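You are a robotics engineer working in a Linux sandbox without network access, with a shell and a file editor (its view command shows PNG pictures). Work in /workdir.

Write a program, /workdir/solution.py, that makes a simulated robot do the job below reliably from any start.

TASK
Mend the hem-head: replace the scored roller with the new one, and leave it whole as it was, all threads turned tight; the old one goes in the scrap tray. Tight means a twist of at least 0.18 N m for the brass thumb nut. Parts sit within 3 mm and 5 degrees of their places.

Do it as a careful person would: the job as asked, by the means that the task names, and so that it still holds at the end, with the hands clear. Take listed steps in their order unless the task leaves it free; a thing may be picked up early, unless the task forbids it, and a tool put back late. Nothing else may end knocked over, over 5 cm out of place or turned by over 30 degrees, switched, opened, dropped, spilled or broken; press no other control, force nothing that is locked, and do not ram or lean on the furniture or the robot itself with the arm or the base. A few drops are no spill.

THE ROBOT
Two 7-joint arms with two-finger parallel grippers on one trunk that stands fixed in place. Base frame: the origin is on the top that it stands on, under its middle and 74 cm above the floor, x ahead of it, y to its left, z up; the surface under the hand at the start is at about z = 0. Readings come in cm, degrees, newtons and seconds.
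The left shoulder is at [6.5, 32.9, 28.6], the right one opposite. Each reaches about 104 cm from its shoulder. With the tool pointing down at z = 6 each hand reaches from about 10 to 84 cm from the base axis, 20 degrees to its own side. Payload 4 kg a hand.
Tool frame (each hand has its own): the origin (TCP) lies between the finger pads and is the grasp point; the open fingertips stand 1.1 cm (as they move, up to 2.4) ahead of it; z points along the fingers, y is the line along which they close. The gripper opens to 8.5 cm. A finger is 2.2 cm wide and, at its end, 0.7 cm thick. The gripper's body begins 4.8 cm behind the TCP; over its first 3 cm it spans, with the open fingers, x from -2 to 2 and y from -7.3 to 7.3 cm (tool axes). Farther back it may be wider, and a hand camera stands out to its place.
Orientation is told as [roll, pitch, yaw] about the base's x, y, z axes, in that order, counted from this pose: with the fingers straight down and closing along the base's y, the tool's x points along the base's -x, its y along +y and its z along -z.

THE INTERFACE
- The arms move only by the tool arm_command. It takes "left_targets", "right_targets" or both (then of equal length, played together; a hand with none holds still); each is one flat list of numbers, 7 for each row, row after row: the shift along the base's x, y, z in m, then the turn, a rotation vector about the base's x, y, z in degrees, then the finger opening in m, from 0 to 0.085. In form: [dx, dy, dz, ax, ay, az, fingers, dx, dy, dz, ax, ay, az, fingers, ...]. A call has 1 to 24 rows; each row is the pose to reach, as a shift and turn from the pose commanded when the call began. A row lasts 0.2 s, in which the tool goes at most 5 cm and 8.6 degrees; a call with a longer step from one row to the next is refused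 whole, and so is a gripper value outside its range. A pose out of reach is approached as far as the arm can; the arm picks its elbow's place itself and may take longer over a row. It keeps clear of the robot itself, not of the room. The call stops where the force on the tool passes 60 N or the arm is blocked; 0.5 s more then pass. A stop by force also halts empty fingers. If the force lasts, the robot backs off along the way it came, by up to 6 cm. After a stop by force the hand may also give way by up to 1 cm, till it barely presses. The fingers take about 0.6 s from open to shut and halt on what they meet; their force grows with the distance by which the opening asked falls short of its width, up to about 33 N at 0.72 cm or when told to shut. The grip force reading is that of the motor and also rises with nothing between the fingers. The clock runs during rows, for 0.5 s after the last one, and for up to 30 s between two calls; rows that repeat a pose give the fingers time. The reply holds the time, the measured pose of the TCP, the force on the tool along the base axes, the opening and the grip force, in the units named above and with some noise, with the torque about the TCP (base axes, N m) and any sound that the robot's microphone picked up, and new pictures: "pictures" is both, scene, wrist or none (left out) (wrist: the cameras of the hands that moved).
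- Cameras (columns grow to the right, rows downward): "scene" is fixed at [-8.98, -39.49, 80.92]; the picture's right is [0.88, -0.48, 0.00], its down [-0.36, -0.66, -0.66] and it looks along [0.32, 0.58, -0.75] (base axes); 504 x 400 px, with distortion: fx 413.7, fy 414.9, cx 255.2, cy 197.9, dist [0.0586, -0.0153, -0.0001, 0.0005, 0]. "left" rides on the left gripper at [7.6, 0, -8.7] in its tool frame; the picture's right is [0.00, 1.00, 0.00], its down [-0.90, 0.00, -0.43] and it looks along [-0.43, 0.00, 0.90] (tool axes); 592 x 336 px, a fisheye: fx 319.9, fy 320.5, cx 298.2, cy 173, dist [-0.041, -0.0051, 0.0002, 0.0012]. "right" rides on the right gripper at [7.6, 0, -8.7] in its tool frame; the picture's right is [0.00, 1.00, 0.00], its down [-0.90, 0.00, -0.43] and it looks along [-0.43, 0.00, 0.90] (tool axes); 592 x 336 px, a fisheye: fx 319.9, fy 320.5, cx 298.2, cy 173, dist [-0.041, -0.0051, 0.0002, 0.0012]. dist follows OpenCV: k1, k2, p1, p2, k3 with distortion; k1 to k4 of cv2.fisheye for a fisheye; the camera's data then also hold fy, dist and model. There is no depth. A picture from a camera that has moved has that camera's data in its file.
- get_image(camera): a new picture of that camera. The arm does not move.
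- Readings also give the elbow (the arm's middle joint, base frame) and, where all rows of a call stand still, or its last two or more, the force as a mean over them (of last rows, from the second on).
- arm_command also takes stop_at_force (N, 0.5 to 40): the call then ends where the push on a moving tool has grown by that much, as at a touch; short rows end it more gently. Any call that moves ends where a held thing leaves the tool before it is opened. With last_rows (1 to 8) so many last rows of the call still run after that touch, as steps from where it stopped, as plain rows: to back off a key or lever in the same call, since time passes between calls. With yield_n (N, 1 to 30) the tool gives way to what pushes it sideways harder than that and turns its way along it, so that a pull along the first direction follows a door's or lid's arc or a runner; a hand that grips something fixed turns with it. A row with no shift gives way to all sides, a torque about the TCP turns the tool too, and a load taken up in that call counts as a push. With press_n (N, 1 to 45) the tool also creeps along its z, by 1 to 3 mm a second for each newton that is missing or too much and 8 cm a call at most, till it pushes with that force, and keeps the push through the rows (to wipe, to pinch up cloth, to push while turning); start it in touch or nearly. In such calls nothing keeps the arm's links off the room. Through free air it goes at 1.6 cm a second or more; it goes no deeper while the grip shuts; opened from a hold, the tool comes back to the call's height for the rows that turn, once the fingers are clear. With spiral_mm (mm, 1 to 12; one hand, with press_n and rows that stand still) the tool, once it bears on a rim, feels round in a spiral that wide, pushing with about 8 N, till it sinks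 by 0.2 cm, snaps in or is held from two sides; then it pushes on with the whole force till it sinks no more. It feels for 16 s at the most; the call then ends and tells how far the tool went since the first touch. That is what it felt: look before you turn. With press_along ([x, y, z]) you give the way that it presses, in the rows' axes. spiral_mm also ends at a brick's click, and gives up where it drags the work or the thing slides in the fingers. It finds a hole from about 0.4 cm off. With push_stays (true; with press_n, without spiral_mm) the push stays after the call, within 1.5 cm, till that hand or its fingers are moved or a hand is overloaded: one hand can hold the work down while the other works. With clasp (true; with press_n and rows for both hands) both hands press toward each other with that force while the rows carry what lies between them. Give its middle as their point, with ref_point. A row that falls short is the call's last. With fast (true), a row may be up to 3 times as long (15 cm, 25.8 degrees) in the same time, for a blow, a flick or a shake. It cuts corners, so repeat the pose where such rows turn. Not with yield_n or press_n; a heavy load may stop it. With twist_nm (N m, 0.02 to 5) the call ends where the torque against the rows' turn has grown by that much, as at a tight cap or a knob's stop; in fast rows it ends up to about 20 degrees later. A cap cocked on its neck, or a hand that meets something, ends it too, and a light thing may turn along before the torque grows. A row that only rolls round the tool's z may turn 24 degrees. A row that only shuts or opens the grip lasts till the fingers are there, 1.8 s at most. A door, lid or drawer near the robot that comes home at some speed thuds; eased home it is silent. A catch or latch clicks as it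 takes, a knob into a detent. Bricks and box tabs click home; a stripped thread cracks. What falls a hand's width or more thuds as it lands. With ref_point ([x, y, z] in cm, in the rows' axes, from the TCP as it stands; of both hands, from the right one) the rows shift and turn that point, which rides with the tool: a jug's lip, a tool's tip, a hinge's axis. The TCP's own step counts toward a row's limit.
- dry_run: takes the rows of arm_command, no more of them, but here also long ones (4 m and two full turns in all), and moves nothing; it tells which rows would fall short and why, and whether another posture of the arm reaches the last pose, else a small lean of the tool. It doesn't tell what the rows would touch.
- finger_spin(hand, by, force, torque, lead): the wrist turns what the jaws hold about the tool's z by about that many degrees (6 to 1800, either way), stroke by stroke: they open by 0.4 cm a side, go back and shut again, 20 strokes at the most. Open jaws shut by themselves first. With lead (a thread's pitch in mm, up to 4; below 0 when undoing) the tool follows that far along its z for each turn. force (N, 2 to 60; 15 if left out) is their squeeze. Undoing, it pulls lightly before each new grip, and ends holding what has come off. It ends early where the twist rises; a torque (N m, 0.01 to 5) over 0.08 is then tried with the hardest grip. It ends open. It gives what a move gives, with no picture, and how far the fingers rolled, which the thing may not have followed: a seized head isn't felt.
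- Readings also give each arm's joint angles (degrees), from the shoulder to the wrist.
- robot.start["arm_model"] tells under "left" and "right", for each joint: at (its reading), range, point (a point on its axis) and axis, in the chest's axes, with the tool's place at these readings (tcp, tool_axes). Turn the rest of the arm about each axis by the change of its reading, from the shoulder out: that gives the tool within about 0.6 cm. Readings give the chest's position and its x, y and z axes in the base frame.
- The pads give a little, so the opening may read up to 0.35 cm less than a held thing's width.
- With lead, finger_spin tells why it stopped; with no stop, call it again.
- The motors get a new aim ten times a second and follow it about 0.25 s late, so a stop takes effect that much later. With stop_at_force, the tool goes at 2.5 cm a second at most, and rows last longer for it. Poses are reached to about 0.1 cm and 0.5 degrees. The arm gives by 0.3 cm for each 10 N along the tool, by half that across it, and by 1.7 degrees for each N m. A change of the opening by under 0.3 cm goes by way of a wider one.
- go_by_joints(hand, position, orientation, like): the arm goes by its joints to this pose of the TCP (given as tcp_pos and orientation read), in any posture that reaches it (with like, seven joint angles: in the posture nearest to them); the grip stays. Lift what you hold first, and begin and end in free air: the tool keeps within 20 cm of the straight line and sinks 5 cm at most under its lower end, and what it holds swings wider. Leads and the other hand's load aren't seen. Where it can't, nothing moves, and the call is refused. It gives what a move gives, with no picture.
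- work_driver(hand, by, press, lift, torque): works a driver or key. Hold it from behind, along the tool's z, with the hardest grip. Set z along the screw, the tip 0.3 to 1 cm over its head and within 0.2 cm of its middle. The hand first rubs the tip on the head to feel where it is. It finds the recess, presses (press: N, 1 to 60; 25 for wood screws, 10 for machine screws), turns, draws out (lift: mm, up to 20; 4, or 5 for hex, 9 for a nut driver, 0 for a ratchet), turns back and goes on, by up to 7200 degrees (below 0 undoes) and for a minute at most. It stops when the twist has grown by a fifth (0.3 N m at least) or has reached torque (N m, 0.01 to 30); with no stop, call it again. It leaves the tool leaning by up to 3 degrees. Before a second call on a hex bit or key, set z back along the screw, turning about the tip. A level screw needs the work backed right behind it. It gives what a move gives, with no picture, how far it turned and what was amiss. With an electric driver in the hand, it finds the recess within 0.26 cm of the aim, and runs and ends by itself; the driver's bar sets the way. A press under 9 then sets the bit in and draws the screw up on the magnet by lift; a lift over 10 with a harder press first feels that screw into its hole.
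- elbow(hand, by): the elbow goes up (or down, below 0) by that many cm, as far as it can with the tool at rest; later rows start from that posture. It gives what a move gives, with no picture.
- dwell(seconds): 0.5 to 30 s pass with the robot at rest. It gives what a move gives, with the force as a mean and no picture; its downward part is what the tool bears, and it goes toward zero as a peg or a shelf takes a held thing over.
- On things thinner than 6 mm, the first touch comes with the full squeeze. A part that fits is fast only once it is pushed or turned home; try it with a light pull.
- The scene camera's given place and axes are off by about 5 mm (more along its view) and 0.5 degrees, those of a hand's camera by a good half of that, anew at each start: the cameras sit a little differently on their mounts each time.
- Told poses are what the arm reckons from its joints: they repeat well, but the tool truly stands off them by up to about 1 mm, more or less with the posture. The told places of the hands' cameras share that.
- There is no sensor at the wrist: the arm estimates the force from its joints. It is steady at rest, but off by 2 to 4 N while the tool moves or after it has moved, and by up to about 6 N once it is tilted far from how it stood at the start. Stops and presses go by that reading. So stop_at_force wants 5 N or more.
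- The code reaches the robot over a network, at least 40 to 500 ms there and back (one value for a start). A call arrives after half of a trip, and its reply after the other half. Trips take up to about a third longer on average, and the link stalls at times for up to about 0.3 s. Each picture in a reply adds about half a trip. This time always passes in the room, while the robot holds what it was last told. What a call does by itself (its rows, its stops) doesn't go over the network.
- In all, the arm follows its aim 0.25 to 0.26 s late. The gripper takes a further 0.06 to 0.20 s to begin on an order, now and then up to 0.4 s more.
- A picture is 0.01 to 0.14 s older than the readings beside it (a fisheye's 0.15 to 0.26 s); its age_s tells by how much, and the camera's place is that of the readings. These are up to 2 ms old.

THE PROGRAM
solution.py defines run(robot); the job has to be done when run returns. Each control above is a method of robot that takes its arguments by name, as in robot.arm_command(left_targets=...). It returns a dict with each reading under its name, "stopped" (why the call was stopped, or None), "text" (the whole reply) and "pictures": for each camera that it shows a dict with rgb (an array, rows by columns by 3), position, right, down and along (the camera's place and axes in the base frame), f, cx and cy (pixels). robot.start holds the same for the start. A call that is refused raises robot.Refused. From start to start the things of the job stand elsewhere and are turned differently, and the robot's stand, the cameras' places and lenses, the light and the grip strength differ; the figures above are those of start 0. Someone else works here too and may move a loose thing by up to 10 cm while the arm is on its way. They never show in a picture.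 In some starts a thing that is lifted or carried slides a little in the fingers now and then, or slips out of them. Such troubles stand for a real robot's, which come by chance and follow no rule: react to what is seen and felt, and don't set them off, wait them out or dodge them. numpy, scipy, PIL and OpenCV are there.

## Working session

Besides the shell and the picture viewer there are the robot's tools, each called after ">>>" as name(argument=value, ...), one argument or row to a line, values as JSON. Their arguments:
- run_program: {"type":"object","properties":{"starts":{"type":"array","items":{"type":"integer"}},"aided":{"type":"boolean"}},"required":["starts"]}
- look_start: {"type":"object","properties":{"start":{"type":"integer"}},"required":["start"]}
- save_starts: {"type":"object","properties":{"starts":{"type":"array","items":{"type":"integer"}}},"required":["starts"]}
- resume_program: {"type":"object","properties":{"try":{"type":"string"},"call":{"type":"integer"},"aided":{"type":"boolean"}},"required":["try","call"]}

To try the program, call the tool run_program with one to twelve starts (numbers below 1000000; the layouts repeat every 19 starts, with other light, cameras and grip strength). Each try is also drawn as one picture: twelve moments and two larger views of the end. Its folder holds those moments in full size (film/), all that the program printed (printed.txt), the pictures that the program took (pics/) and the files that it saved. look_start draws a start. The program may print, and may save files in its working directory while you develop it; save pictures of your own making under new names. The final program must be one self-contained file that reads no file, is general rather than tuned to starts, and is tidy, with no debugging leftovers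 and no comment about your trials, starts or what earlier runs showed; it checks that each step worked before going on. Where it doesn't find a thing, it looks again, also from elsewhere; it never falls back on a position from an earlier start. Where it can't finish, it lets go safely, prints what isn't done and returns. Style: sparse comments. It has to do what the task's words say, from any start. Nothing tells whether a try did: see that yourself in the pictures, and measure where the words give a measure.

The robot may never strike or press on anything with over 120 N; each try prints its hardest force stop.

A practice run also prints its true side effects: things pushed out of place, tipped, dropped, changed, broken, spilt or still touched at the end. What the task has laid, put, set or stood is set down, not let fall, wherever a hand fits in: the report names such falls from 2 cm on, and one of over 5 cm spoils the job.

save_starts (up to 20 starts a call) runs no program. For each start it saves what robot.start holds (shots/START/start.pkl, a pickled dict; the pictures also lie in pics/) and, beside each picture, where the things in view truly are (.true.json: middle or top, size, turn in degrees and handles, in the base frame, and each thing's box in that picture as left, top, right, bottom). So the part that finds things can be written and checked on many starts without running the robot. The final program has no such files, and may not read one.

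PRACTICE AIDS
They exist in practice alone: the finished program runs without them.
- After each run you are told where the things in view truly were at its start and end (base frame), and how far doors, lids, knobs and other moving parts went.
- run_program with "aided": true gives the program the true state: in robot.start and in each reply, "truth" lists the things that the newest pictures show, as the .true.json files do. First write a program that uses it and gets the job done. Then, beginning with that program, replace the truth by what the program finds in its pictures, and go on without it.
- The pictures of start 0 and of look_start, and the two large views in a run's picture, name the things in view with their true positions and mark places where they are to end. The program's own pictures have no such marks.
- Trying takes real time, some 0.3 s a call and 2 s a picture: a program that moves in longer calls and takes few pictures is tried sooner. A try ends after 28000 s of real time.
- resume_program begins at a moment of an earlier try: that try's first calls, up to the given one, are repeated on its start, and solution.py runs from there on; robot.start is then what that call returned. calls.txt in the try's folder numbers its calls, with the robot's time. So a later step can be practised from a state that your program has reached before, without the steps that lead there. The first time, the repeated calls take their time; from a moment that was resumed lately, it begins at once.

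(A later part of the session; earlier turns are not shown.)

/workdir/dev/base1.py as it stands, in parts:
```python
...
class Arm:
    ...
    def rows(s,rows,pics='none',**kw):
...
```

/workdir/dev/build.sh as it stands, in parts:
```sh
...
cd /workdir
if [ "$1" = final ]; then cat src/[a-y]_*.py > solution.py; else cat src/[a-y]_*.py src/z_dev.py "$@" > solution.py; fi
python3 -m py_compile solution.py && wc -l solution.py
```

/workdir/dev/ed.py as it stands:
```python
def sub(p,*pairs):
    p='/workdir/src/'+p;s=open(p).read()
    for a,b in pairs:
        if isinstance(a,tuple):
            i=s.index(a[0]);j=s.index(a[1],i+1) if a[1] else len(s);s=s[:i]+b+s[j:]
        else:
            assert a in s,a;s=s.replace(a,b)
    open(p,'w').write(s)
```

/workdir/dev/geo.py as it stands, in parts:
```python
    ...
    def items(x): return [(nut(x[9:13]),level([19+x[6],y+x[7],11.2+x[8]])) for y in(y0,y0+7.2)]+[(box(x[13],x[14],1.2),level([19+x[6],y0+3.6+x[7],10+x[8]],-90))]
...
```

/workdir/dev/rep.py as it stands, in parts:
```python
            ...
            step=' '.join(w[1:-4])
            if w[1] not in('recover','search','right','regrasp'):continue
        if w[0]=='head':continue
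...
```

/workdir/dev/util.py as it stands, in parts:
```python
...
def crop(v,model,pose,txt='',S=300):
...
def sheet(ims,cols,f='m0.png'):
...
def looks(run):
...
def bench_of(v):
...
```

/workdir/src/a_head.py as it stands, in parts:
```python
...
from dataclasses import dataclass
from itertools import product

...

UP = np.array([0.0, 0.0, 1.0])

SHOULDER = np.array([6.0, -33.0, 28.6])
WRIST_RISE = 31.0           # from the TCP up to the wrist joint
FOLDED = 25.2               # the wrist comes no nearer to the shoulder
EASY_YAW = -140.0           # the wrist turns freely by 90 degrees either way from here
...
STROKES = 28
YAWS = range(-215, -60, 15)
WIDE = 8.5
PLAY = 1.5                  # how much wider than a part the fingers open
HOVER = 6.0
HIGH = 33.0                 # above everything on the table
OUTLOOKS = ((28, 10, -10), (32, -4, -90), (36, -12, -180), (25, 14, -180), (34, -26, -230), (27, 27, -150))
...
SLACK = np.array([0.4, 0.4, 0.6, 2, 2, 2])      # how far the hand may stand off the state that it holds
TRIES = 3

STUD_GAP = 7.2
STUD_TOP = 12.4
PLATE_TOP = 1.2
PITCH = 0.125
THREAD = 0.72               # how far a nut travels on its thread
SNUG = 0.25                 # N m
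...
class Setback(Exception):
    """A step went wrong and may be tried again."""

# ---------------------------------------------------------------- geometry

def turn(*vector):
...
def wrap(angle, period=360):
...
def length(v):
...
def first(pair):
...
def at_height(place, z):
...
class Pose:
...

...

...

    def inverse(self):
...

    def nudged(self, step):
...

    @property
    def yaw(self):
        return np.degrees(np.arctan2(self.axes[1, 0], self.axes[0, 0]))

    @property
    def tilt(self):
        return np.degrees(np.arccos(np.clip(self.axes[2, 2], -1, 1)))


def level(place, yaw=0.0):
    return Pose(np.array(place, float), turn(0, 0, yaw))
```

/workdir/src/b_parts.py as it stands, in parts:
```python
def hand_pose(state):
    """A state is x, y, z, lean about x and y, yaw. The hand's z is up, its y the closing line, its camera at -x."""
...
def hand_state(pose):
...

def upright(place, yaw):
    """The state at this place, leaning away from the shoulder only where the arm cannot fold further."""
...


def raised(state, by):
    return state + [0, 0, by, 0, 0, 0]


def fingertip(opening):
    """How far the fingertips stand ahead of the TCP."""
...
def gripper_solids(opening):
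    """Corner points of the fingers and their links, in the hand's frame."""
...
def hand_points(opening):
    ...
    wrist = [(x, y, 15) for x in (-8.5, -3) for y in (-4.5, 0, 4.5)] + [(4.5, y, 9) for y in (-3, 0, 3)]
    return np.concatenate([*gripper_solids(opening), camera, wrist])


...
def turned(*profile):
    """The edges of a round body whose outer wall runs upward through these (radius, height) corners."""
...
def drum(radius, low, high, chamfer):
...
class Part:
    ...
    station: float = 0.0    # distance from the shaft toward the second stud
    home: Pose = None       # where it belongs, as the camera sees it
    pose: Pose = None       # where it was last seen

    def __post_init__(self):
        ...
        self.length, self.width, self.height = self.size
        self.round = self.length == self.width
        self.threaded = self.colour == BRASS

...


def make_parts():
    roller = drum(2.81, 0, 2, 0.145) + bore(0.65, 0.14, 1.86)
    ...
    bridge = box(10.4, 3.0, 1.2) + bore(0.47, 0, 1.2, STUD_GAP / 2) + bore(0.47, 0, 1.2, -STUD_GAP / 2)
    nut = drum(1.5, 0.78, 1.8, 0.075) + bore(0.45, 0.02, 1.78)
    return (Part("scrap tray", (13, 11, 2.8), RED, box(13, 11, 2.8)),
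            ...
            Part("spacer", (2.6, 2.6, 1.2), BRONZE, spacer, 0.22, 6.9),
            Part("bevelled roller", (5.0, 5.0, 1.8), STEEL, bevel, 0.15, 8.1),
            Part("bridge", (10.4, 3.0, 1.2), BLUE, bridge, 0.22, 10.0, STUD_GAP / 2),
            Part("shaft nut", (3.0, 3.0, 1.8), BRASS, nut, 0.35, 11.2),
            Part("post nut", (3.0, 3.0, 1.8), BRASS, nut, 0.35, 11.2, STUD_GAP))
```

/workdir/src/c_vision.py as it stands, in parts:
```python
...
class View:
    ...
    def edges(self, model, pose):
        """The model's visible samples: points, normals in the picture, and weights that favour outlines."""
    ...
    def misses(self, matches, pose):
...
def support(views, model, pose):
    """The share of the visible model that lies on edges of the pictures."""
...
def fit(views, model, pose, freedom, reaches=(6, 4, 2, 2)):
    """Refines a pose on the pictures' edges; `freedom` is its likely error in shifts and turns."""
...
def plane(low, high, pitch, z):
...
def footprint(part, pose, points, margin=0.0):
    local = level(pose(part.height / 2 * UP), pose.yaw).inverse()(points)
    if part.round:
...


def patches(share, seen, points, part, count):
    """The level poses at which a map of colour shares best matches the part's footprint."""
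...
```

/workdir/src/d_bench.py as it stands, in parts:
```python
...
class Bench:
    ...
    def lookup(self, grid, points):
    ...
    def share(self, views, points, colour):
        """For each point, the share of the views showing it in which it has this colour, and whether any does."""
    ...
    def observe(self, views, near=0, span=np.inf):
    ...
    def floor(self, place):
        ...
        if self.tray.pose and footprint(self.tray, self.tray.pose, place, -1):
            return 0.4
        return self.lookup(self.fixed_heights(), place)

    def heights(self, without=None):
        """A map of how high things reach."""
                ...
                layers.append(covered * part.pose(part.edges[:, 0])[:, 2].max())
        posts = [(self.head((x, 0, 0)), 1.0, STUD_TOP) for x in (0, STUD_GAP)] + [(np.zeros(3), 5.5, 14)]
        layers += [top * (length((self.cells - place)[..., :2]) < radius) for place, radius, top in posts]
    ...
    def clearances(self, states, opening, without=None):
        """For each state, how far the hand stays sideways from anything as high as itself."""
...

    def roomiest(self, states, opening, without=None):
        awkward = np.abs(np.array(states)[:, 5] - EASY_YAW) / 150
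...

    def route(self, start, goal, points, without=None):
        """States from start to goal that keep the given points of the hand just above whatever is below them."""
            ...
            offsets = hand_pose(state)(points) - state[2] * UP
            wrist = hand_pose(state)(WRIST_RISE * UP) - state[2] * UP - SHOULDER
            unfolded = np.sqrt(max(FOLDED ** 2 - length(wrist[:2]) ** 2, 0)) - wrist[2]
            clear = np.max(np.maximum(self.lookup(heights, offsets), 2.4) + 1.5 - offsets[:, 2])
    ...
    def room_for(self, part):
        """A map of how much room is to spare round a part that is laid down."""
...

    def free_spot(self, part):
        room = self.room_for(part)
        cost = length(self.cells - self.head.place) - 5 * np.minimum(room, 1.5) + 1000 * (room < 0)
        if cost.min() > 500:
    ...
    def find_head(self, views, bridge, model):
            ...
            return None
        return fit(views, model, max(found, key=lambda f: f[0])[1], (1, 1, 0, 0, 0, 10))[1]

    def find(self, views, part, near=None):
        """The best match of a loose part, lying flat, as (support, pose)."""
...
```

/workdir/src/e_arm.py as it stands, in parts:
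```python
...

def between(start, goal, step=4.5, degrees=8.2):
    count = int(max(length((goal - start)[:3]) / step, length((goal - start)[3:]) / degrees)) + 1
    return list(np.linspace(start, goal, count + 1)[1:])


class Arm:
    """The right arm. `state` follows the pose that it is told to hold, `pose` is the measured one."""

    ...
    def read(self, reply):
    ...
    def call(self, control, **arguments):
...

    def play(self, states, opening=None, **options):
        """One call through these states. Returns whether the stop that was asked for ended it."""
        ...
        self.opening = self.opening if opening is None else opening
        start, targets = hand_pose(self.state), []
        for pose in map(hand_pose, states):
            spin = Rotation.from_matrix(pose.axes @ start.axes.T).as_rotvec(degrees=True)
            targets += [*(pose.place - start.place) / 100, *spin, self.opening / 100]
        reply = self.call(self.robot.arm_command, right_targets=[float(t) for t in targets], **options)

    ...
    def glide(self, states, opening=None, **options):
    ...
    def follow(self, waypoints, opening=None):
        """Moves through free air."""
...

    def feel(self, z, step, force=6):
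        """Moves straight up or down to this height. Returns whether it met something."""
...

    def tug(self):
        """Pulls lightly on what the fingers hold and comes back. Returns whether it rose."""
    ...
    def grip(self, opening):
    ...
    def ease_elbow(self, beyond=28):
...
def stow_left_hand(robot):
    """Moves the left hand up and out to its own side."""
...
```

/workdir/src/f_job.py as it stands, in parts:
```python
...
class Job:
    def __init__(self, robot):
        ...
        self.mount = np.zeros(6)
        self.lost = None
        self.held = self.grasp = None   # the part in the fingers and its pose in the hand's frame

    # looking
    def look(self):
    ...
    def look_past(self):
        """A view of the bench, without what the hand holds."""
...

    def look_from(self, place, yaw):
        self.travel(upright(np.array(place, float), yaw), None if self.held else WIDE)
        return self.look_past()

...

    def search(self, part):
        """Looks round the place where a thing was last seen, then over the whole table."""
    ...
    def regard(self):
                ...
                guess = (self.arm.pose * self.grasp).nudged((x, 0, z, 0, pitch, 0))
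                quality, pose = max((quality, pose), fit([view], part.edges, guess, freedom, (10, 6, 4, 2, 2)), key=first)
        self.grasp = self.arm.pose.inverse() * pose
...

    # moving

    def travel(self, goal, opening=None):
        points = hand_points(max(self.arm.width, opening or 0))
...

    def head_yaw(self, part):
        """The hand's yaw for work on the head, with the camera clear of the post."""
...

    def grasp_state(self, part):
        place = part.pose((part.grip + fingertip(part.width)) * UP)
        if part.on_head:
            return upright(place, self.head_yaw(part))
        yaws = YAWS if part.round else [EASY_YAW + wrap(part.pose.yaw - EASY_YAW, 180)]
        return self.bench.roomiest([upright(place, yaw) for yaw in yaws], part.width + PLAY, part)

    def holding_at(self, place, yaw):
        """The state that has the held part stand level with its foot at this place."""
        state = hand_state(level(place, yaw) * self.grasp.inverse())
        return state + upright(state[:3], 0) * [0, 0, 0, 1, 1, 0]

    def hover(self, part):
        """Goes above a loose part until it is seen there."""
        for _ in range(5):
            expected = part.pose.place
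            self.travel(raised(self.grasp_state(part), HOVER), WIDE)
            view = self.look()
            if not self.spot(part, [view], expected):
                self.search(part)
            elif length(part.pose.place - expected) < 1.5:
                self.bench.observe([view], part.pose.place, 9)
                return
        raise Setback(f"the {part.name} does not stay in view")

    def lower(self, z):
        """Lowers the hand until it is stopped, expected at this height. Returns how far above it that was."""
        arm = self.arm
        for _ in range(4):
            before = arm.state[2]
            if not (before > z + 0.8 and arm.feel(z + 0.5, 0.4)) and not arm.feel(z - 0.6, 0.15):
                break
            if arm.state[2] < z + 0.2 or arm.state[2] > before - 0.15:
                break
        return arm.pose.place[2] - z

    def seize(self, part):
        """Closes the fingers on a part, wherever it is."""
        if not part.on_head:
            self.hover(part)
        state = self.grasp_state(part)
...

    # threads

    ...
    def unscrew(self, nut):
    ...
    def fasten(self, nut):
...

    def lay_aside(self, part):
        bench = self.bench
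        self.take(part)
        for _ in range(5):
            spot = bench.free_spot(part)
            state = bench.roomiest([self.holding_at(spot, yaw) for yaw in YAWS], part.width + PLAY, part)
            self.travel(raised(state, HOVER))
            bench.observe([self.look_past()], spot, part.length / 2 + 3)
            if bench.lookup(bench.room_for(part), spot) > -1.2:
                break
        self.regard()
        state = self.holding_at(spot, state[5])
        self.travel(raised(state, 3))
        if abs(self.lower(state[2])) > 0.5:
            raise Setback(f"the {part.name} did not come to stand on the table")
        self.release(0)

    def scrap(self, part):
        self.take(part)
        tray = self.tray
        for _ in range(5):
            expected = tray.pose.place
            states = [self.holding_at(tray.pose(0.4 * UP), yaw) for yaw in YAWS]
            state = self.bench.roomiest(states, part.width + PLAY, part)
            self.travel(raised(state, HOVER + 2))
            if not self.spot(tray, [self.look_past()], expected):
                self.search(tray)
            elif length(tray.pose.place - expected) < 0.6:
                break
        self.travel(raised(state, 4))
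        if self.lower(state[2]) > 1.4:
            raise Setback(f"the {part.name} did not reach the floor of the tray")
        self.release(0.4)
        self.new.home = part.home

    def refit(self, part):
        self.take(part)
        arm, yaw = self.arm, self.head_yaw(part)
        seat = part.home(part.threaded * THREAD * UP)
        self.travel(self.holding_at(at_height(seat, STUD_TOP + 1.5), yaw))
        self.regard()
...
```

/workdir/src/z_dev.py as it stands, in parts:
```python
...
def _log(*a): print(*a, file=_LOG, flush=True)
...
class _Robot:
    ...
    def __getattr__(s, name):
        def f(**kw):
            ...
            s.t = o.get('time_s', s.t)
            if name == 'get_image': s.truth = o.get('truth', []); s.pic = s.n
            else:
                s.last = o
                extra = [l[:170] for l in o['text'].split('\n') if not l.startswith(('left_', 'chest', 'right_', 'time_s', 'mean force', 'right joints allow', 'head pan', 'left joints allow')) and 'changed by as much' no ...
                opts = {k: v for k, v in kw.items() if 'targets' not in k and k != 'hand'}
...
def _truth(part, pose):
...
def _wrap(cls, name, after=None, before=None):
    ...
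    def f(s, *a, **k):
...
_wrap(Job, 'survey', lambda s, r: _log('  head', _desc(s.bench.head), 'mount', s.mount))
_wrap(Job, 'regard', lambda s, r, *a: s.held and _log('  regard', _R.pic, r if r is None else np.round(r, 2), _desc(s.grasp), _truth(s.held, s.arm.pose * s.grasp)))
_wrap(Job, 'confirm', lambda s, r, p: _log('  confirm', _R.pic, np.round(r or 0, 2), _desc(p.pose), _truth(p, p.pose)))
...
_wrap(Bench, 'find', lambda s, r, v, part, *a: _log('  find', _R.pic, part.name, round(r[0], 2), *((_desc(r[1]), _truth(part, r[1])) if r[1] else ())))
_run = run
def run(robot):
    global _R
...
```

View /workdir/m0.png

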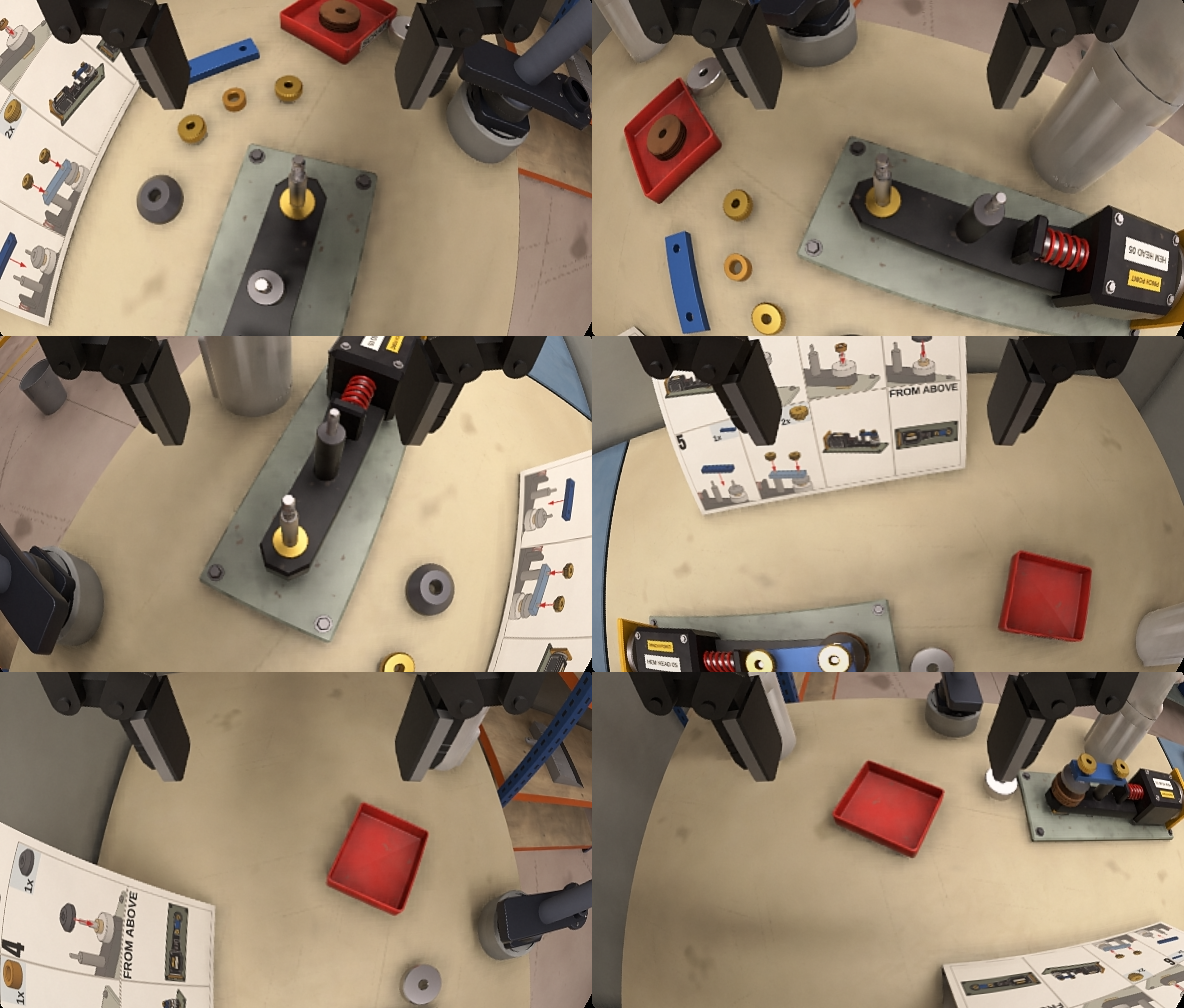

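```bash
cd /workdir && cp -r src src_v1 && cat > /tmp/e.py <<'E'
exec(open('dev/ed.py').read())
sub('a_head.py',
('YAWS = range(-215, -60, 15)\n','''YAWS = np.arange(-260, -19, 15)
TIPS = (-40, 73)            # how far the hand tips near the table, camera down and camera up
'''),
('TRIES = 3','TRIES = 7'),
('UP = np.array([0.0, 0.0, 1.0])\n','UP = np.array([0.0, 0.0, 1.0])\nORIGIN = np.zeros(3)\n'),
('HOVER = 6.0\n','PAD = 1.1                   # half the width of a finger\nCROOKED = 8.0               # a part tilted by more than this is not level\nHOVER = 6.0\n'))
sub('b_parts.py',
(('def upright(place, yaw):','def raised('),'''def wrist_offset(state):
    return hand_pose(state)(WRIST_RISE * UP) - SHOULDER


def reaching(place, yaw, tip=0.0, point=ORIGIN):
    """The state with this point of the hand at this place, leaning outward where the arm cannot fold further."""
    out = at_height(place - SHOULDER, 0)
    axis = np.cross(UP, out / length(out))
    for lean in range(40):
        state = np.r_[ORIGIN, (tip * turn(0, 0, yaw)[:, 1] + lean * axis)[:2], yaw]
        state[:3] = place - hand_pose(state)(point)
        if length(wrist_offset(state)) >= FOLDED:
            break
    return state


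def backed(state, by):
    return np.r_[hand_pose(state)(by * UP), state[3:]]


'''),
("    return np.concatenate([*gripper_solids(opening), camera, wrist])\n",
 """    forearm = [(x, y, z) for x, y in ((-5, 0), (5, 0), (0, -5), (0, 5)) for z in (16, 21, 26, WRIST_RISE)]
    return np.concatenate([*gripper_solids(opening), camera, wrist, forearm])


def slant(grasp):
    \"\"\"How far a part is turned from upright about the closing line.\"\"\"
    return np.degrees(np.arctan2(grasp.axes[0, 2], grasp.axes[2, 2]))


def righting(grasp):
    \"\"\"The tip of the hand that brings a held part nearest to upright, and the tilt that remains.\"\"\"
    wanted = np.mean(TIPS) + wrap(-slant(grasp) - np.mean(TIPS))
    tip = np.clip(wanted, *TIPS)
    return tip, abs(wanted - tip)
"""),
("    home: Pose = None ","    sided: bool = False     # whether it has a right way up\n    home: Pose = None "),
(("    @property\n    def on_head","def make_parts"),'''    @property
    def on_head(self):
        return bool(self.pose and self.home) and self.on_stud(self.pose)

    def on_stud(self, pose):
        centred = length((pose.place - self.home.place)[:2]) < 0.5
        return centred and pose.tilt < CROOKED and self.seat - 0.5 < pose.place[2] < STUD_TOP

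    def lowest(self, pose):
        return pose(self.edges[:, 0])[:, 2].min()

    def about(self, middle, axes):
        return Pose(middle - axes @ self.middle, axes)

    def attitudes(self):
        """A coarse set of the ways in which it may lie."""
        if not self.round:
            return [turn(0, pitch, 0) @ turn(roll, 0, 0) for pitch in (-25, 0, 25) for roll in (-45, 0, 45, 90)]
        tilts = range(0, 181, 45) if self.sided else range(0, 91, 30)
        return [turn(0, 0, yaw) @ turn(0, tilt, 0) for tilt in tilts for yaw in range(0, 360, 45 if tilt % 180 else 360)]

    def grasps(self):
        """Pairs of a cost and a state in which the pads lie on either side of the part."""
        middle, pads = self.pose(self.middle), (PAD - fingertip(self.width)) * UP
        along = self.pose.axes[:, 2 if self.round else 0]
        yaws = YAWS + wrap(np.degrees(np.arctan2(along[1], along[0])) - YAWS[0], 15)
        for yaw, tip in product(yaws, range(TIPS[0], 41, 10)):
            axes = hand_pose(reaching(middle, yaw, tip, pads)).axes
            z = max(self.lowest(self.pose) + self.grip + PAD * np.abs(axes[2]).sum(), middle[2])
            state = reaching(at_height(middle, z), yaw, tip, pads)
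            grasp = hand_pose(state).inverse() * self.pose
            skew = length(grasp.axes[1, [2] if self.round else [0, 2]])
            yield 25 * skew + 2 * (grasp.tilt > CROOKED) + righting(grasp)[1] / 15 + abs(tip) / 40, state


'''),
("        self.round = self.length == self.width\n","        self.middle = self.height / 2 * UP\n        self.round = self.length == self.width\n"),
("nut = drum(1.5, 0.78, 1.8, 0.075) + bore","nut = turned((0.9, 0), (1.425, 0.78), (1.5, 0.855), (1.5, 1.725), (1.425, 1.8)) + bore"),
("0.15, 8.1),","0.15, 8.1, 0, True),"),("0.35, 11.2),","0.35, 11.2, 0, True),"),("0.35, 11.2, STUD_GAP))","0.35, 11.2, STUD_GAP, True))"))
sub('c_vision.py',("pose(part.height / 2 * UP)","pose(part.middle)"))
sub('d_bench.py',
(("    def roomiest(","    def route("),'''    def ranked(self, options, part):
        """The states of (cost, state) pairs, the roomiest and easiest first."""
        costs, states = map(np.array, zip(*options))
        room = np.interp(self.clearances(states, part.width + PLAY, part), [-3, -0.5, 0.5, 1, 2.5], [-14, -8, -1, 1, 2.5])
        twisted = np.interp(np.abs(states[:, 5] - EASY_YAW), [0, 80, 100, 130], [0, 0.55, 2, 2.3])
        folded = np.array([max(40 - length(wrist_offset(state)), 0) / 20 for state in states])
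        return states[np.argsort(costs + twisted + folded - room)]

'''),
("            wrist = hand_pose(state)(WRIST_RISE * UP) - state[2] * UP - SHOULDER\n","            wrist = wrist_offset(state) - state[2] * UP\n"),
("    def free_spot(self, part):","    def free_spot(self, part, spare):"),("np.minimum(room, 1.5)","np.minimum(room, spare)"),
("(np.zeros(3), 5.5, 14)","(ORIGIN, 5.5, 14)"),("key=lambda f: f[0]","key=first"),
("    def heights(self, without=None):",'''    def stands(self, part):
        """Whether a part stands upright on the table, the plate or the tray's floor."""
        floor = self.floor(part.pose.place)
        return part.pose.tilt < 1 and floor <= PLATE_TOP and abs(part.pose.place[2] - floor) < 0.05

    def heights(self, without=None):'''))
open('src/d_bench.py','w').write(open('src/d_bench.py').read().rstrip('\n')+'\n') if 0 else None
s=open('src/d_bench.py').read().rstrip('\n')+'''

    def vacant(self, part, place):
        """Whether no other known thing is at this place."""
        others = [p.pose(p.middle) for p in self.parts[1:] if p.pose and p is not part] + [self.head(WASHER)]
        return length(others - place).min() > 1.2 and self.lookup(self.leaflet, place) < 15

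    def blobs(self, views, part, low, high, top):
        """Level poses in the middle of the likeliest patches of the part's colour, at any height up to `top`."""
        heights = ndimage.maximum_filter(self.heights(part), 9)
        found, seen = [], []
        for z in np.arange(1, top, 1.0):
            points = plane(low, high, 0.25, z)
            found += patches(*self.share(views, points, part.colour), points, part, 8)
        for _, guess in sorted(found, key=first, reverse=True):
            if guess.place[2] < self.lookup(heights, guess.place) + 4:
                if all(length((guess.place - place) / [1, 1, 3]) > 1.5 for place in seen):
                    seen.append(guess.place)
                    if self.vacant(part, guess.place):
                        yield guess

    def settled(self, views, part, pose):
        """The pose made exactly level where the part lies flat or sits on its stud."""
        middle, over = pose(part.middle), pose.tilt > 90
        if over and not part.sided:
            pose, over = part.about(middle, pose.axes @ turn(180, 0, 0)), False
        if part.on_stud(pose):
            return level(pose.place, part.home.yaw)
        rest = at_height(middle, self.floor(middle)) + part.middle
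        if abs(wrap(pose.tilt, 180)) > 15 or abs(middle[2] - rest[2]) > 0.35:
            return pose
        flat = part.about(rest, turn(0, 0, pose.yaw) @ turn(180 * over, 0, 0))
        return fit(views, part.edges, flat, (0.2, 0.2, 0, 0, 0, 0 if part.round else 2), (3, 2))[1]

    def find_fallen(self, views, part, near, span):
        """The best match of a part that may lie any way up and on anything, as (quality, pose)."""
        guesses = [part.about(blob.place, blob.axes @ axes)
                   for blob in islice(self.blobs(views, part, near - span, near + span, STUD_TOP + 2), 3)
                   for axes in part.attitudes()]
        found = [(0.0, part.home)]
        for guess in [part.home, *guesses]:
            pose = fit(views, part.edges, guess, (1, 1, 1, 25, 25, 0 if part.round else 15), (9, 6, 4, 2, 2))[1]
            middle = pose(part.middle)
            floor = min(self.floor(middle + (x, y, 0)) for x, y in product((-1, 1), repeat=2))
            if self.vacant(part, middle) and part.lowest(pose) > min(floor, PLATE_TOP) - 0.45:
                fill = self.share(views, middle + 0.75 * (pose(part.edges[:, 0]) - middle), part.colour)[0].mean()
                clearest = sorted(support([view], part.edges, pose) for view in views)[1:]
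                found.append((np.mean(clearest) * min(1, fill / 0.4), pose))
        quality, pose = max(found, key=first)
        return quality, self.settled(views, part, pose)


'''
open('src/d_bench.py','w').write(s)
sub('a_head.py',('from itertools import product','from itertools import islice, product'),('PLATE_TOP = 1.2\n','PLATE_TOP = 1.2\nWASHER = (0, 0, 4.6)        # brass, fixed under the roller\n'))
E
python3 /tmp/e.py; cat > dev/t5.py <<'E'
exec(open('dev/util.py').read())
import time
def bench2(v):
    b,P=bench_of(v)
    for n,p in P.items(): p.home=v.s['homes'][n] and Pose(*v.s['homes'][n])
    return b,P
ims=[]
for run,after,name in [('014_start15',323,'shaft nut'),('014_start12',227,'new roller'),('014_start12',255,'new roller'),('012_start5',128,'shaft nut')]:
    L=looks('runs/'+run);vs=[v for n,v in L.items() if n>after][:3]
    try:b,P=bench2(vs[0])
    except Exception as e: print(e);continue
    if 'nut' in name: name=min(['shaft nut','post nut'],key=lambda n:length(P[n].pose.place[:2]-vs[0].hand.place[:2])+P[n].pose.place[2])
    for nm in [name,'bevelled roller','spacer','bridge']:
        p=P[nm];t=time.time();q,pose=b.find_fallen(vs,p,vs[0].hand.place,16)
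        print(run,nm,round(q,2),pose(p.middle).round(2),round(pose.tilt),'t',round(time.time()-t,1),min((t for t in vs[0].truth+vs[1].truth if 'centre' in t),key=lambda t:length(pose(p.middle)-t['centre']))['centre'])
        if nm==name: ims+=[crop(v,p.edges,pose,f'{nm} {q:.2f}',S=220) for v in vs]
sheet(ims,6)
E
python3 dev/t5.py
```

```text
014_start15 shaft nut 0.76 [23.2   7.31  0.9 ] 180 t 7.0 [23.2, 7.4, 0.9]
014_start15 bevelled roller 0.37 [4.69 3.46 4.36] 35 t 6.0 [19.0, 2.0, 0.9]
014_start15 spacer 0.73 [23.19  7.33  1.14] 22 t 6.3 [23.2, 7.4, 0.9]
014_start15 bridge 0.85 [19.09 19.65 10.65] 0 t 6.7 [19.1, 19.6, 10.6]
014_start12 new roller 0.36 [3.27 2.63 2.77] 84 t 5.3 [10.6, -12.1, 1.0]
014_start12 bevelled roller 0.84 [32.64 18.08  0.9 ] 0 t 6.1 [32.5, 18.1, 0.9]
014_start12 spacer 0.9 [29.1   4.99  0.6 ] 0 t 5.0 [29.0, 5.1, 0.6]
014_start12 bridge 0.94 [33.58 -0.1   0.6 ] 0 t 6.0 [33.5, 0.0, 0.6]
014_start12 new roller 0.76 [15.5   4.17  1.  ] 0 t 4.2 [15.4, 4.3, 1.0]
014_start12 bevelled roller 0.82 [32.64 18.07  0.9 ] 0 t 4.5 [32.5, 18.1, 0.9]
014_start12 spacer 0.89 [29.1   4.98  0.6 ] 0 t 3.8 [29.0, 5.1, 0.6]
014_start12 bridge 0.93 [33.57 -0.1   0.6 ] 0 t 4.4 [33.5, 0.0, 0.6]
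list index out of range
```

View /workdir/m0.png

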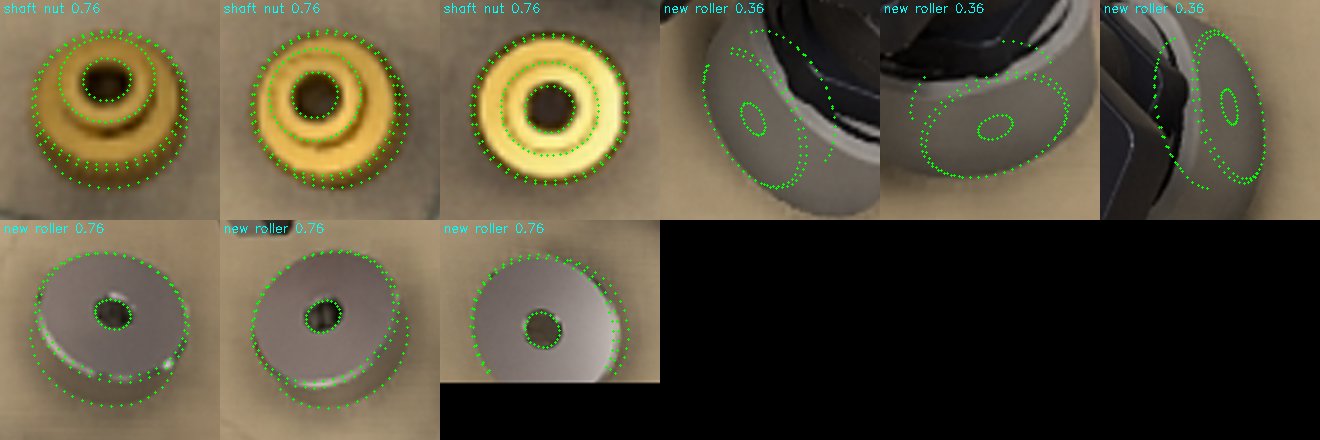

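```bash
cd /workdir && cat > /tmp/e.py <<'E'
exec(open('dev/ed.py').read())
sub('b_parts.py',("turned((0.9, 0), ","turned((0.94, 0), "))
sub('a_head.py',("WRIST_RISE =","COLUMNS = np.array([(0.0, 0.0), (6.0, -33.0), (6.0, 33.0)])     # the trunk and the arms' bases\nWRIST_RISE ="))
sub('d_bench.py',("        return length(others - place).min() > 1.2 and self.lookup(self.leaflet, place) < 15\n",
"""        apart = length(others - place).min() > 1.2 and length(COLUMNS - place[:2]).min() > 6.5
        return apart and self.lookup(self.leaflet, place) < 15
"""))
sub('e_arm.py',
(("def between(","class Arm"),'''def between(start, goal, step=4.5, degrees=8.2):
    degrees /= 1 + max(length(start[3:5]), length(goal[3:5])) / 300
    count = int(max(length((goal - start)[:3]) / step, length((goal - start)[3:]) / degrees)) + 1
    return list(np.linspace(start, goal, count + 1)[1:])


'''),
("    def play(self,",'''    def rows(self, states):
        start, targets = hand_pose(self.state), []
        for pose in map(hand_pose, states):
            spin = Rotation.from_matrix(pose.axes @ start.axes.T).as_rotvec(degrees=True)
            targets += [*(pose.place - start.place) / 100, *spin, self.opening / 100]
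        return [float(target) for target in targets]

    def reaches(self, goal):
        above = [raised(state, 8) for state in np.linspace(self.state, goal, 8)]
        try:
            return "short" not in self.robot.dry_run(right_targets=self.rows([*above, goal]))["text"]
        except self.robot.Refused:
            return False

    def play(self,'''),
(("        start, targets = hand_pose(self.state), []\n        for pose in map(hand_pose, states):\n            spin = Rotation.from_matrix(pose.axes @ start.axes.T).as_rotvec(degrees=True)\n            targets += [*(pose.place - start.place) / 100, *spin, self.opening / 100]\n        reply","\n        short ="),
"        reply = self.call(self.robot.arm_command, right_targets=self.rows(states), **options)\n"),
(("    def feel(","    def tug("),'''    def approach(self, goal, step, force):
        """Moves straight to this state. Returns whether it met something."""
        return self.glide(between(self.state, goal, step), stop_at_force=force)

    def feel(self, z, step, force=6):
        return self.approach(raised(self.state, z - self.state[2]), step, force)

'''))
s=open('src/f_job.py').read().replace('upright(','reaching(');open('src/f_job.py','w').write(s)
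sub('f_job.py',
(("    def search(","    # moving"),'''    def inspect(self, part, place):
        """Looks for a thing from three sides of this place, then closer. Returns whether it was found."""
        bench = self.bench
        for z, span in ((20, 18), (12, 4)):
            z = max(z, bench.lookup(ndimage.maximum_filter(bench.heights(part), 29), place) + 4)
            yaws = sorted((-75, -160, -245), reverse=bool(self.arm.state[5] > -160))
            states = [reaching(at_height(place, z), yaw) for yaw in yaws]
            views = [self.look_from(state) for state in states if self.arm.reaches(state)]
            if len(views) < 2:
                return False
            if part is self.tray:
                return self.spot(part, views, place)
            quality, pose = bench.find_fallen(views, part, place, span)
            place = pose(part.middle)
            if quality < 0.4:
                return False
        if quality > 0.5:
            part.pose = pose
        return quality > 0.5

    def search(self, part):
        """Looks round the place where a thing was last seen, then over the whole table."""
        bench, self.lost = self.bench, part
        if not (part.pose and self.inspect(part, part.pose(part.middle))):
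            views = [self.look_from(reaching(np.array([x, y, HIGH]), yaw)) for x, y, yaw in OUTLOOKS]
            quality, flat = max((bench.find([view], part) for view in views), key=first)
            guesses = [flat] * bool(quality > 0.3) + list(islice(bench.blobs(views, part, bench.LOW, bench.HIGH, 4), 4))
            if not any(self.inspect(part, guess.place) for guess in guesses):
                raise Setback(f"the {part.name} was not found")
        self.lost = None

    def confirm(self, part):
        """Checks that a part is where it is thought to be, and refines that."""
        aslant = abs(wrap(part.pose.tilt, 180)) > CROOKED
        freedom = (0.3, 0.3, 0.3 * aslant, 4 * aslant, 4 * aslant, 0 if part.round else 2)
        quality, pose = fit([self.look()], part.edges, part.pose, freedom)
        if quality < 0.35:
            self.lost = part
            raise Setback(f"the {part.name} is not where it should be")
        part.pose = pose
        return quality

    def regard(self):
        """Measures how the held part sits in the fingers. Returns whether it sits level."""
        view, part, expected = self.look(), self.held, self.arm.pose * self.grasp
        if self.arm.width < part.width - 0.5:
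            raise Setback(f"the {part.name} left the fingers")
        freedom = (0.3, 0.1, 0.2, 0.3, 5, 0 if part.round else 0.5)
        quality, pose = fit([view], part.edges, expected, freedom)
        if quality < 0.6:
            for x, z, pitch in product((-0.6, 0, 0.6), (0, -0.5), (-30, -15, 0, 15, 30)):
                guess = expected.nudged((x, 0, z, 0, pitch, 0))
                quality, pose = max((quality, pose), fit([view], part.edges, guess, freedom, (10, 6, 4, 2, 2)), key=first)
        self.quality = quality
        if quality > 0.4:
            self.grasp = self.arm.pose.inverse() * pose
        return quality > 0.4 and self.grasp.tilt < CROOKED

'''),
("""    def look_from(self, place, yaw):
        self.travel(reaching(np.array(place, float), yaw), None if self.held else WIDE)
""","""    def look_from(self, state):
        opening = None if self.held else WIDE
        self.travel(self.route(state, opening)[-2], opening)
"""),
(("    def travel(","    def head_yaw"),'''    def outline(self, opening=None):
        """Points of the hand and of what it holds."""
        load = [self.grasp(self.held.edges[::3, 0])] if self.held else []
        return np.concatenate([hand_points(max(self.arm.width, opening or 0)), *load])

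    def route(self, goal, opening):
        return self.bench.route(self.arm.state, goal, self.outline(opening), self.held)

    def travel(self, goal, opening=None):
        self.arm.follow(self.route(goal, opening), opening)
        self.arm.ease_elbow()

    def choose(self, options, part):
        for state in self.bench.ranked(options, part)[:25]:
            if self.arm.reaches(state):
                return state
        raise Setback(f"the place for the {part.name} is out of reach")

'''),
(("    def grasp_state(","    # threads"),'''    def grasp_state(self, part):
        if part.on_head:
            return reaching(part.pose((part.grip + fingertip(part.width)) * UP), self.head_yaw(part))
        options = [(cost + 4 * sum(length((state - miss) / SLACK) < 11 for miss in self.misses), state)
                   for cost, state in part.grasps()]
        return self.choose(options, part)

    def holding_at(self, place, yaw):
        """The state that has the held part stand level with its foot at this place."""
        return hand_state(level(place, yaw) * self.grasp.inverse())

    def setting_down(self, spot, yaw):
        """The state that has the held part touch down at this spot, as upright as the hand can get it."""
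        middle = self.held.middle
        state = reaching(spot + middle, yaw, righting(self.grasp)[0], self.grasp(middle))
        return raised(state, spot[2] - hand_pose(state)(self.outline())[:, 2].min())

    def hover(self, part):
        """Goes above a loose part until it is seen there."""
        for _ in range(5):
            if not self.bench.stands(part):
                return
            expected = part.pose.place
            self.travel(backed(self.grasp_state(part), HOVER), part.width + 2 * PLAY)
            view = self.look()
            if not self.spot(part, [view], expected):
                self.search(part)
            elif length(part.pose.place - expected) < 1.5:
                self.bench.observe([view], part.pose.place, 9)
                return
        raise Setback(f"the {part.name} does not stay in view")

    def lower(self, z, beyond=0.6):
        """Lowers the hand until it is stopped, expected at this height. Returns how far above it that was."""
        arm = self.arm
        for _ in range(4):
            before = arm.state[2]
            if not (before > z + 0.8 and arm.feel(z + 0.5, 0.4)) and not arm.feel(z - beyond, 0.15):
                break
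            if arm.state[2] < z + 0.2 or arm.state[2] > before - 0.15:
                break
        return arm.pose.place[2] - z

    def seize(self, part):
        """Closes the fingers on a part, wherever it is."""
        self.hover(part)
        state = self.grasp_state(part)
        self.misses.append(state)
        self.travel(backed(state, part.height + 1 + part.width / 2 * (part.pose.tilt > CROOKED)), part.width + PLAY)
        if self.arm.approach(state, 0.45, 8) and self.arm.approach(state, 0.2, 8):
            raise Setback(f"the fingers do not get round the {part.name}")
        untouched = part.pose is part.home
        self.confirm(part)
        if untouched:
            part.home = part.pose
        self.arm.grip(0)
        if abs(self.arm.width - part.width) > 0.25:
            raise Setback(f"the fingers did not close on the {part.name}")
        self.misses.clear()

    def take(self, part):
        if self.held is part:
            return
        self.seize(part)
        if part.threaded and part.on_head:
            self.unscrew(part)
        seen = self.arm.pose.inverse() * part.pose
        self.held, self.grasp = part, part.about(seen(part.middle) * [1, 0, 1], turn(0, part.slant(seen), 0))
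        if part.on_head:
            self.lift_off()

    def lift_off(self):
        free = STUD_TOP + 0.5 - self.grasp.place[2]
        if self.arm.feel(free, 0.45, 10) and self.arm.feel(free, 0.2, 14):
            raise Setback(f"the {self.held.name} does not come off")

    def release(self, z):
        """Lets go of the part, which rests at this height, and sees how it lies."""
        part, pose = self.held, self.arm.pose * self.grasp
        tumbles = pose.tilt > 25
        part.pose = pose if tumbles else level(at_height(pose(part.middle), z), pose.yaw)
        self.held = None
        self.arm.grip(part.width + PLAY)
        self.arm.follow([backed(self.arm.state, part.width + 1 if tumbles else part.height + 1)])
        if tumbles:
            self.search(part)
        else:
            self.confirm(part)

'''),
("        self.lost = None\n        self.held = self.grasp","        self.lost = None\n        self.misses = []                # grasps that have just failed\n        self.held = self.grasp"),
(("    def lay_aside(",None),'''    def lay_aside(self, part):
        bench = self.bench
        self.take(part)
        for _ in range(5):
            spot = bench.free_spot(part, 9 if self.grasp.tilt > 25 else 1.5)
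            state = self.choose([(0, self.setting_down(spot, yaw)) for yaw in YAWS], part)
            self.travel(raised(state, HOVER))
            bench.observe([self.look_past()], spot, part.length / 2 + 3)
            if bench.lookup(bench.room_for(part), spot) > -1.2:
                break
        self.regard()
        state = self.setting_down(spot, state[5])
        self.travel(raised(state, 3))
        if abs(self.lower(state[2], 1.8)) > 1.4:
            raise Setback(f"the {part.name} did not come to stand on the table")
        self.release(0)

    def take_level(self, part):
        """Takes a part, setting it down and taking it anew until it is upright in the fingers."""
        for _ in range(TRIES):
            self.take(part)
            if self.grasp.tilt < CROOKED:
                return
            self.lay_aside(part)
        raise Setback(f"the {part.name} could not be turned upright")

    def in_tray(self, part):
        inside = footprint(self.tray, self.tray.pose, part.pose(part.middle), -1.5)
        return part is not self.held and inside and part.lowest(part.pose) < 1

    def scrap(self, part):
        if self.in_tray(part):
            return
        self.take_level(part)
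        tray = self.tray
        for _ in range(5):
            expected = tray.pose.place
            state = self.choose([(0, self.setting_down(tray.pose(TRAY_FLOOR * UP), yaw)) for yaw in YAWS], part)
            self.travel(raised(state, HOVER + 2))
            if not self.spot(tray, [self.look_past()], expected):
                self.search(tray)
            elif length(tray.pose.place - expected) < 0.6:
                break
        self.travel(raised(state, 4))
        if self.lower(state[2], 1.2) > 1.4:
            raise Setback(f"the {part.name} did not reach the floor of the tray")
        self.release(TRAY_FLOOR)

    def slide_on(self, seat, yaw):
        """Lowers the held part over its stud, feeling round where it sticks. Returns whether it reached its seat."""
        self.arm.follow([self.holding_at(at_height(seat, STUD_TOP + 0.6), yaw)])
        down = self.holding_at(seat, yaw)[2]
        gap = self.lower(down)
        for _ in range(2):
            if gap > 0.25:
                self.arm.play([self.arm.state] * 2, press_n=6, spiral_mm=3)
                gap = self.lower(down)
        return gap < 0.25

    def refit(self, part):
        self.take_level(part)
        seat, yaw = part.home(part.threaded * THREAD * UP), self.head_yaw(part)
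        self.travel(self.holding_at(at_height(seat, STUD_TOP + 1.5), yaw))
        if not (self.regard() and self.slide_on(seat, yaw)):
            self.lift_off()
            self.lay_aside(part)
            raise Setback(f"the {part.name} did not go onto its seat")
        self.release(seat[2])

    def secure(self, nut):
        if nut is self.held or not nut.on_head:
            self.refit(nut)
        self.fasten(nut)

    def recover(self):
        arm = self.arm
        if self.held and arm.width < self.held.width - 0.5:
            self.lost, self.held = self.held, None
            self.lost.pose = level(at_height(arm.pose.place, 0))
        if not self.held:
            arm.grip(min(arm.width + PLAY, WIDE) if arm.opening < arm.width or arm.width < 1 else arm.opening)
        arm.feel(arm.state[2] + 3, 0.5, 15)
        if self.lost:
            self.search(self.lost)

    def attempt(self, step, *arguments):
        for count in range(1, TRIES + 1):
            try:
                if count > 1:
                    self.recover()
                return step(*arguments)
            except Setback as setback:
                if count == TRIES:
                    raise
                print(f"Trying again: {setback}.")

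    def mend(self):
        kept = [self.spacer, self.bevel, self.bridge]
        self.attempt(self.survey)
        for part in [*kept, *self.nuts][::-1]:
            self.attempt(self.lay_aside, part)
        self.attempt(self.scrap, self.scored)
        self.new.home = self.scored.home
        for part in (self.new, *kept):
            self.attempt(self.refit, part)
        for nut in self.nuts:
            self.attempt(self.secure, nut)

    def retire(self):
        """Sets down what is still in the fingers and moves the hand clear."""
        self.lost = None
        if self.held:
            self.lay_aside(self.held)
        if self.bench.head:
            self.travel(reaching(np.array([*OUTLOOKS[1][:2], HIGH]), EASY_YAW), WIDE)


def run(robot):
    job = Job(robot)
    stow_left_hand(robot)
    try:
        job.mend()
    except Setback as setback:
        print(f"Not done: {setback}.")
    try:
        job.attempt(job.retire)
    except Setback as setback:
        print(f"The hand is not clear: {setback}.")
'''))
sub('f_job.py',("part.width + 2 * PLAY)","min(part.width + 2 * PLAY, WIDE))"),("righting(self.grasp)[0]","righting(self.held.slant(self.grasp))[0]"))
sub('a_head.py',("PLATE_TOP = 1.2\n","PLATE_TOP = 1.2\nTRAY_FLOOR = 0.4\n"))
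sub('d_bench.py',("            return 0.4\n","            return TRAY_FLOOR\n"))
sub('b_parts.py',(("def slant(grasp)","# ------------"),'''def righting(slant):
    """The tip of the hand that brings a part held at this slant nearest to upright, and the tilt that remains."""
    tip = np.clip(-slant, *TIPS)
    return tip, abs(slant + tip)


'''),
("    def attitudes(self):",'''    def slant(self, grasp):
        """How far it is turned from upright about the closing line, counted the way that is easier to undo."""
        angle = np.degrees(np.arctan2(grasp.axes[0, 2], grasp.axes[2, 2]))
        return wrap(angle + np.mean(TIPS), 360 if self.sided else 180) - np.mean(TIPS)

    def attitudes(self):'''),
("            yield 25 * skew + 2 * (grasp.tilt > CROOKED) + righting(grasp)[1] / 15 + abs(tip) / 40, state\n",
"            regrasps = 2 * (grasp.tilt > CROOKED) + righting(self.slant(grasp))[1] / 15\n            yield 25 * skew + regrasps + abs(tip) / 40, state\n"))
sub('z_dev.py',
("            if name == 'get_image': s.truth = o.get('truth', []); s.pic = s.n\n","            if name == 'get_image': s.truth = o.get('truth', []); s.pic = s.n\n            elif name == 'dry_run': _log('      . dry', s.n, o['text'][:200].replace('\\n', ' | '))\n"),
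("r if r is None else np.round(r, 2), _desc(s.grasp)","round(s.quality, 2), _desc(s.grasp)"),
("_run = run\n","""_wrap(Bench, 'find_fallen', lambda s, r, v, part, *a: _log('  fallen', _R.pic, part.name, round(r[0], 2), r[1](part.middle), 'T', round(r[1].tilt), _truth(part, r[1])))
_wrap(Job, 'choose', lambda s, r, o, p: _log('  choose' if length(r[3:5]) > 1 or abs(r[5] - EASY_YAW) > 80 else '  . choose', r, s.bench.clearances([r], p.width + PLAY, p)))
_run = run
"""))
E
python3 /tmp/e.py
cat > dev/drop.py <<'E'
# dev only: lets parts fall at random
_rng = np.random.default_rng(); _drops = {}
_travel = Job.travel
def _drop_travel(s, goal, opening=None):
    p = s.held
    far = length((goal - s.arm.state)[:2]) > 6
    if p and far and s.grasp.tilt < 10 and sum(_drops.values()) < _MAXDROPS and _drops.get(p.name, 0) < 1 and _rng.random() < _CHANCE:
        _drops[p.name] = _drops.get(p.name, 0) + 1
        way = s.route(goal, opening); way = way[:_rng.integers(1, len(way))]
        s.arm.follow(way[:-1] or way); st = way[-1]
        tipped = raised(st, 1.5) + np.r_[0, 0, 0, (_rng.uniform(10, 60) * turn(0, 0, st[5])[:, 1])[:2], 0] if _rng.random() < _TIPPED else st
        _log('== DROP', p.name, tipped, 'call', _R.n, 't', 0)
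        if tipped is not st: s.arm.follow([raised(s.arm.state, 1.5), tipped])
        s.arm.play(between(s.arm.state, tipped, 0.9), p.width + 1.2)
        s.arm.follow([raised(tipped, 2), raised(st, 3)]); s.arm.grip(0)
        raise Setback('dropped by the harness')
    return _travel(s, goal, opening)
Job.travel = _drop_travel
_CHANCE, _TIPPED, _MAXDROPS = 0.4, 0.5, 4
E
sed -i "s/if w\[1\] not in('recover','search','right','regrasp'):continue/if w[1] not in('DROP',):continue/" dev/rep.py
dev/build.sh dev/drop.py
```

```text
1305 solution.py
```

>>> run_program(
  starts=[1,3],
  aided=true,
)

```text
start 1: the program ran to its end; ended at 1087 s after 630 calls; force stops 0; side effects: none; picture: runs/015_start1/film.png
truly, at the start (base frame, cm): new roller middle [32.5, 15.6, 1.0], turned 160.0 degrees; bevelled pre-hem roller middle [19.0, 16.0, 9.0], turned -90.0 degrees; blue bearing bridge middle [19.0, 19.6, 10.6], turned -90.0 degrees; brass thumb nut middle [19.0, 16.0, 12.1], turned -90.0 degrees; brass thumb nut middle [19.0, 23.2, 12.1], turned -90.0 degrees; scored roller middle [19.0, 16.0, 5.9], turned -90.0 degrees; scrap tray top [11.0, -16.0, 0.4], turned -90.0 degrees; leaflet middle [52.2, 20.0, 13.3], turned -90.0 degrees
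truly, at the end (base frame, cm): new roller middle [19.0, 16.0, 5.9], turned 155.0 degrees; bevelled pre-hem roller middle [19.0, 16.0, 9.0], turned -29.0 degrees; blue bearing bridge middle [19.0, 19.7, 10.6], turned -90.0 degrees; brass thumb nut middle [19.0, 16.0, 12.1], turned -95.0 degrees; brass thumb nut middle [19.0, 23.2, 12.1], turned -62.0 degrees; scored roller middle [11.0, -15.8, 1.4], turned -88.0 degrees; scrap tray top [11.0, -16.0, 0.4], turned -90.0 degrees; leaflet middle [52.2, 20.0, 13.3], turned -90.0 degrees; scrap tray middle [11.0, -16.0, 1.4], turned -90.0 degrees
Trying again: dropped by the harness.
Trying again: dropped by the harness.
Trying again: dropped by the harness.
Trying again: dropped by the harness.
calls 630 t 1087.3 cpu 41

start 3: the program ran to its end; ended at 1435 s after 762 calls; force stops 0; side effects: none; picture: runs/015_start3/film.png
truly, at the start (base frame, cm): new roller middle [29.6, -2.8, 1.0], turned -148.0 degrees; bevelled pre-hem roller middle [19.0, 16.0, 9.0], turned -90.0 degrees; blue bearing bridge middle [19.0, 19.6, 10.6], turned -90.0 degrees; brass thumb nut middle [19.0, 16.0, 12.1], turned -90.0 degrees; brass thumb nut middle [19.0, 23.2, 12.1], turned -90.0 degrees; scored roller middle [19.0, 16.0, 5.9], turned -90.0 degrees; scrap tray top [11.0, -16.0, 0.4], turned -90.0 degrees; leaflet middle [51.6, 9.9, 13.3], turned -91.0 degrees; scrap tray middle [11.0, -16.0, 1.4], turned -90.0 degrees
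truly, at the end (base frame, cm): new roller middle [29.6, -2.8, 1.0], turned -148.0 degrees; bevelled pre-hem roller middle [18.9, 16.0, 9.0], turned -90.0 degrees; blue bearing bridge middle [39.6, 24.3, 0.6], turned -77.0 degrees; brass thumb nut middle [31.3, 6.4, 0.9], turned -64.0 degrees; brass thumb nut middle [19.0, 2.0, 0.9], turned -35.0 degrees; scored roller middle [19.0, 16.0, 5.9], turned -90.0 degrees; scrap tray top [11.0, -16.0, 0.4], turned -90.0 degrees; leaflet middle [51.7, 9.9, 13.3], turned -91.0 degrees; scrap tray middle [11.0, -16.0, 1.4], turned -90.0 degrees
Trying again: dropped by the harness.
Trying again: the shaft nut does not stay in view.
Trying again: the shaft nut does not stay in view.
Trying again: the shaft nut does not stay in view.
Trying again: dropped by the harness.
Trying again: a pose is out of reach.
Trying again: a pose is out of reach.
Trying again: a pose is out of reach.
Trying again: a pose is out of reach.
Trying again: a pose is out of reach.
Not done: a pose is out of reach.
calls 762 t 1434.7 cpu 175
```

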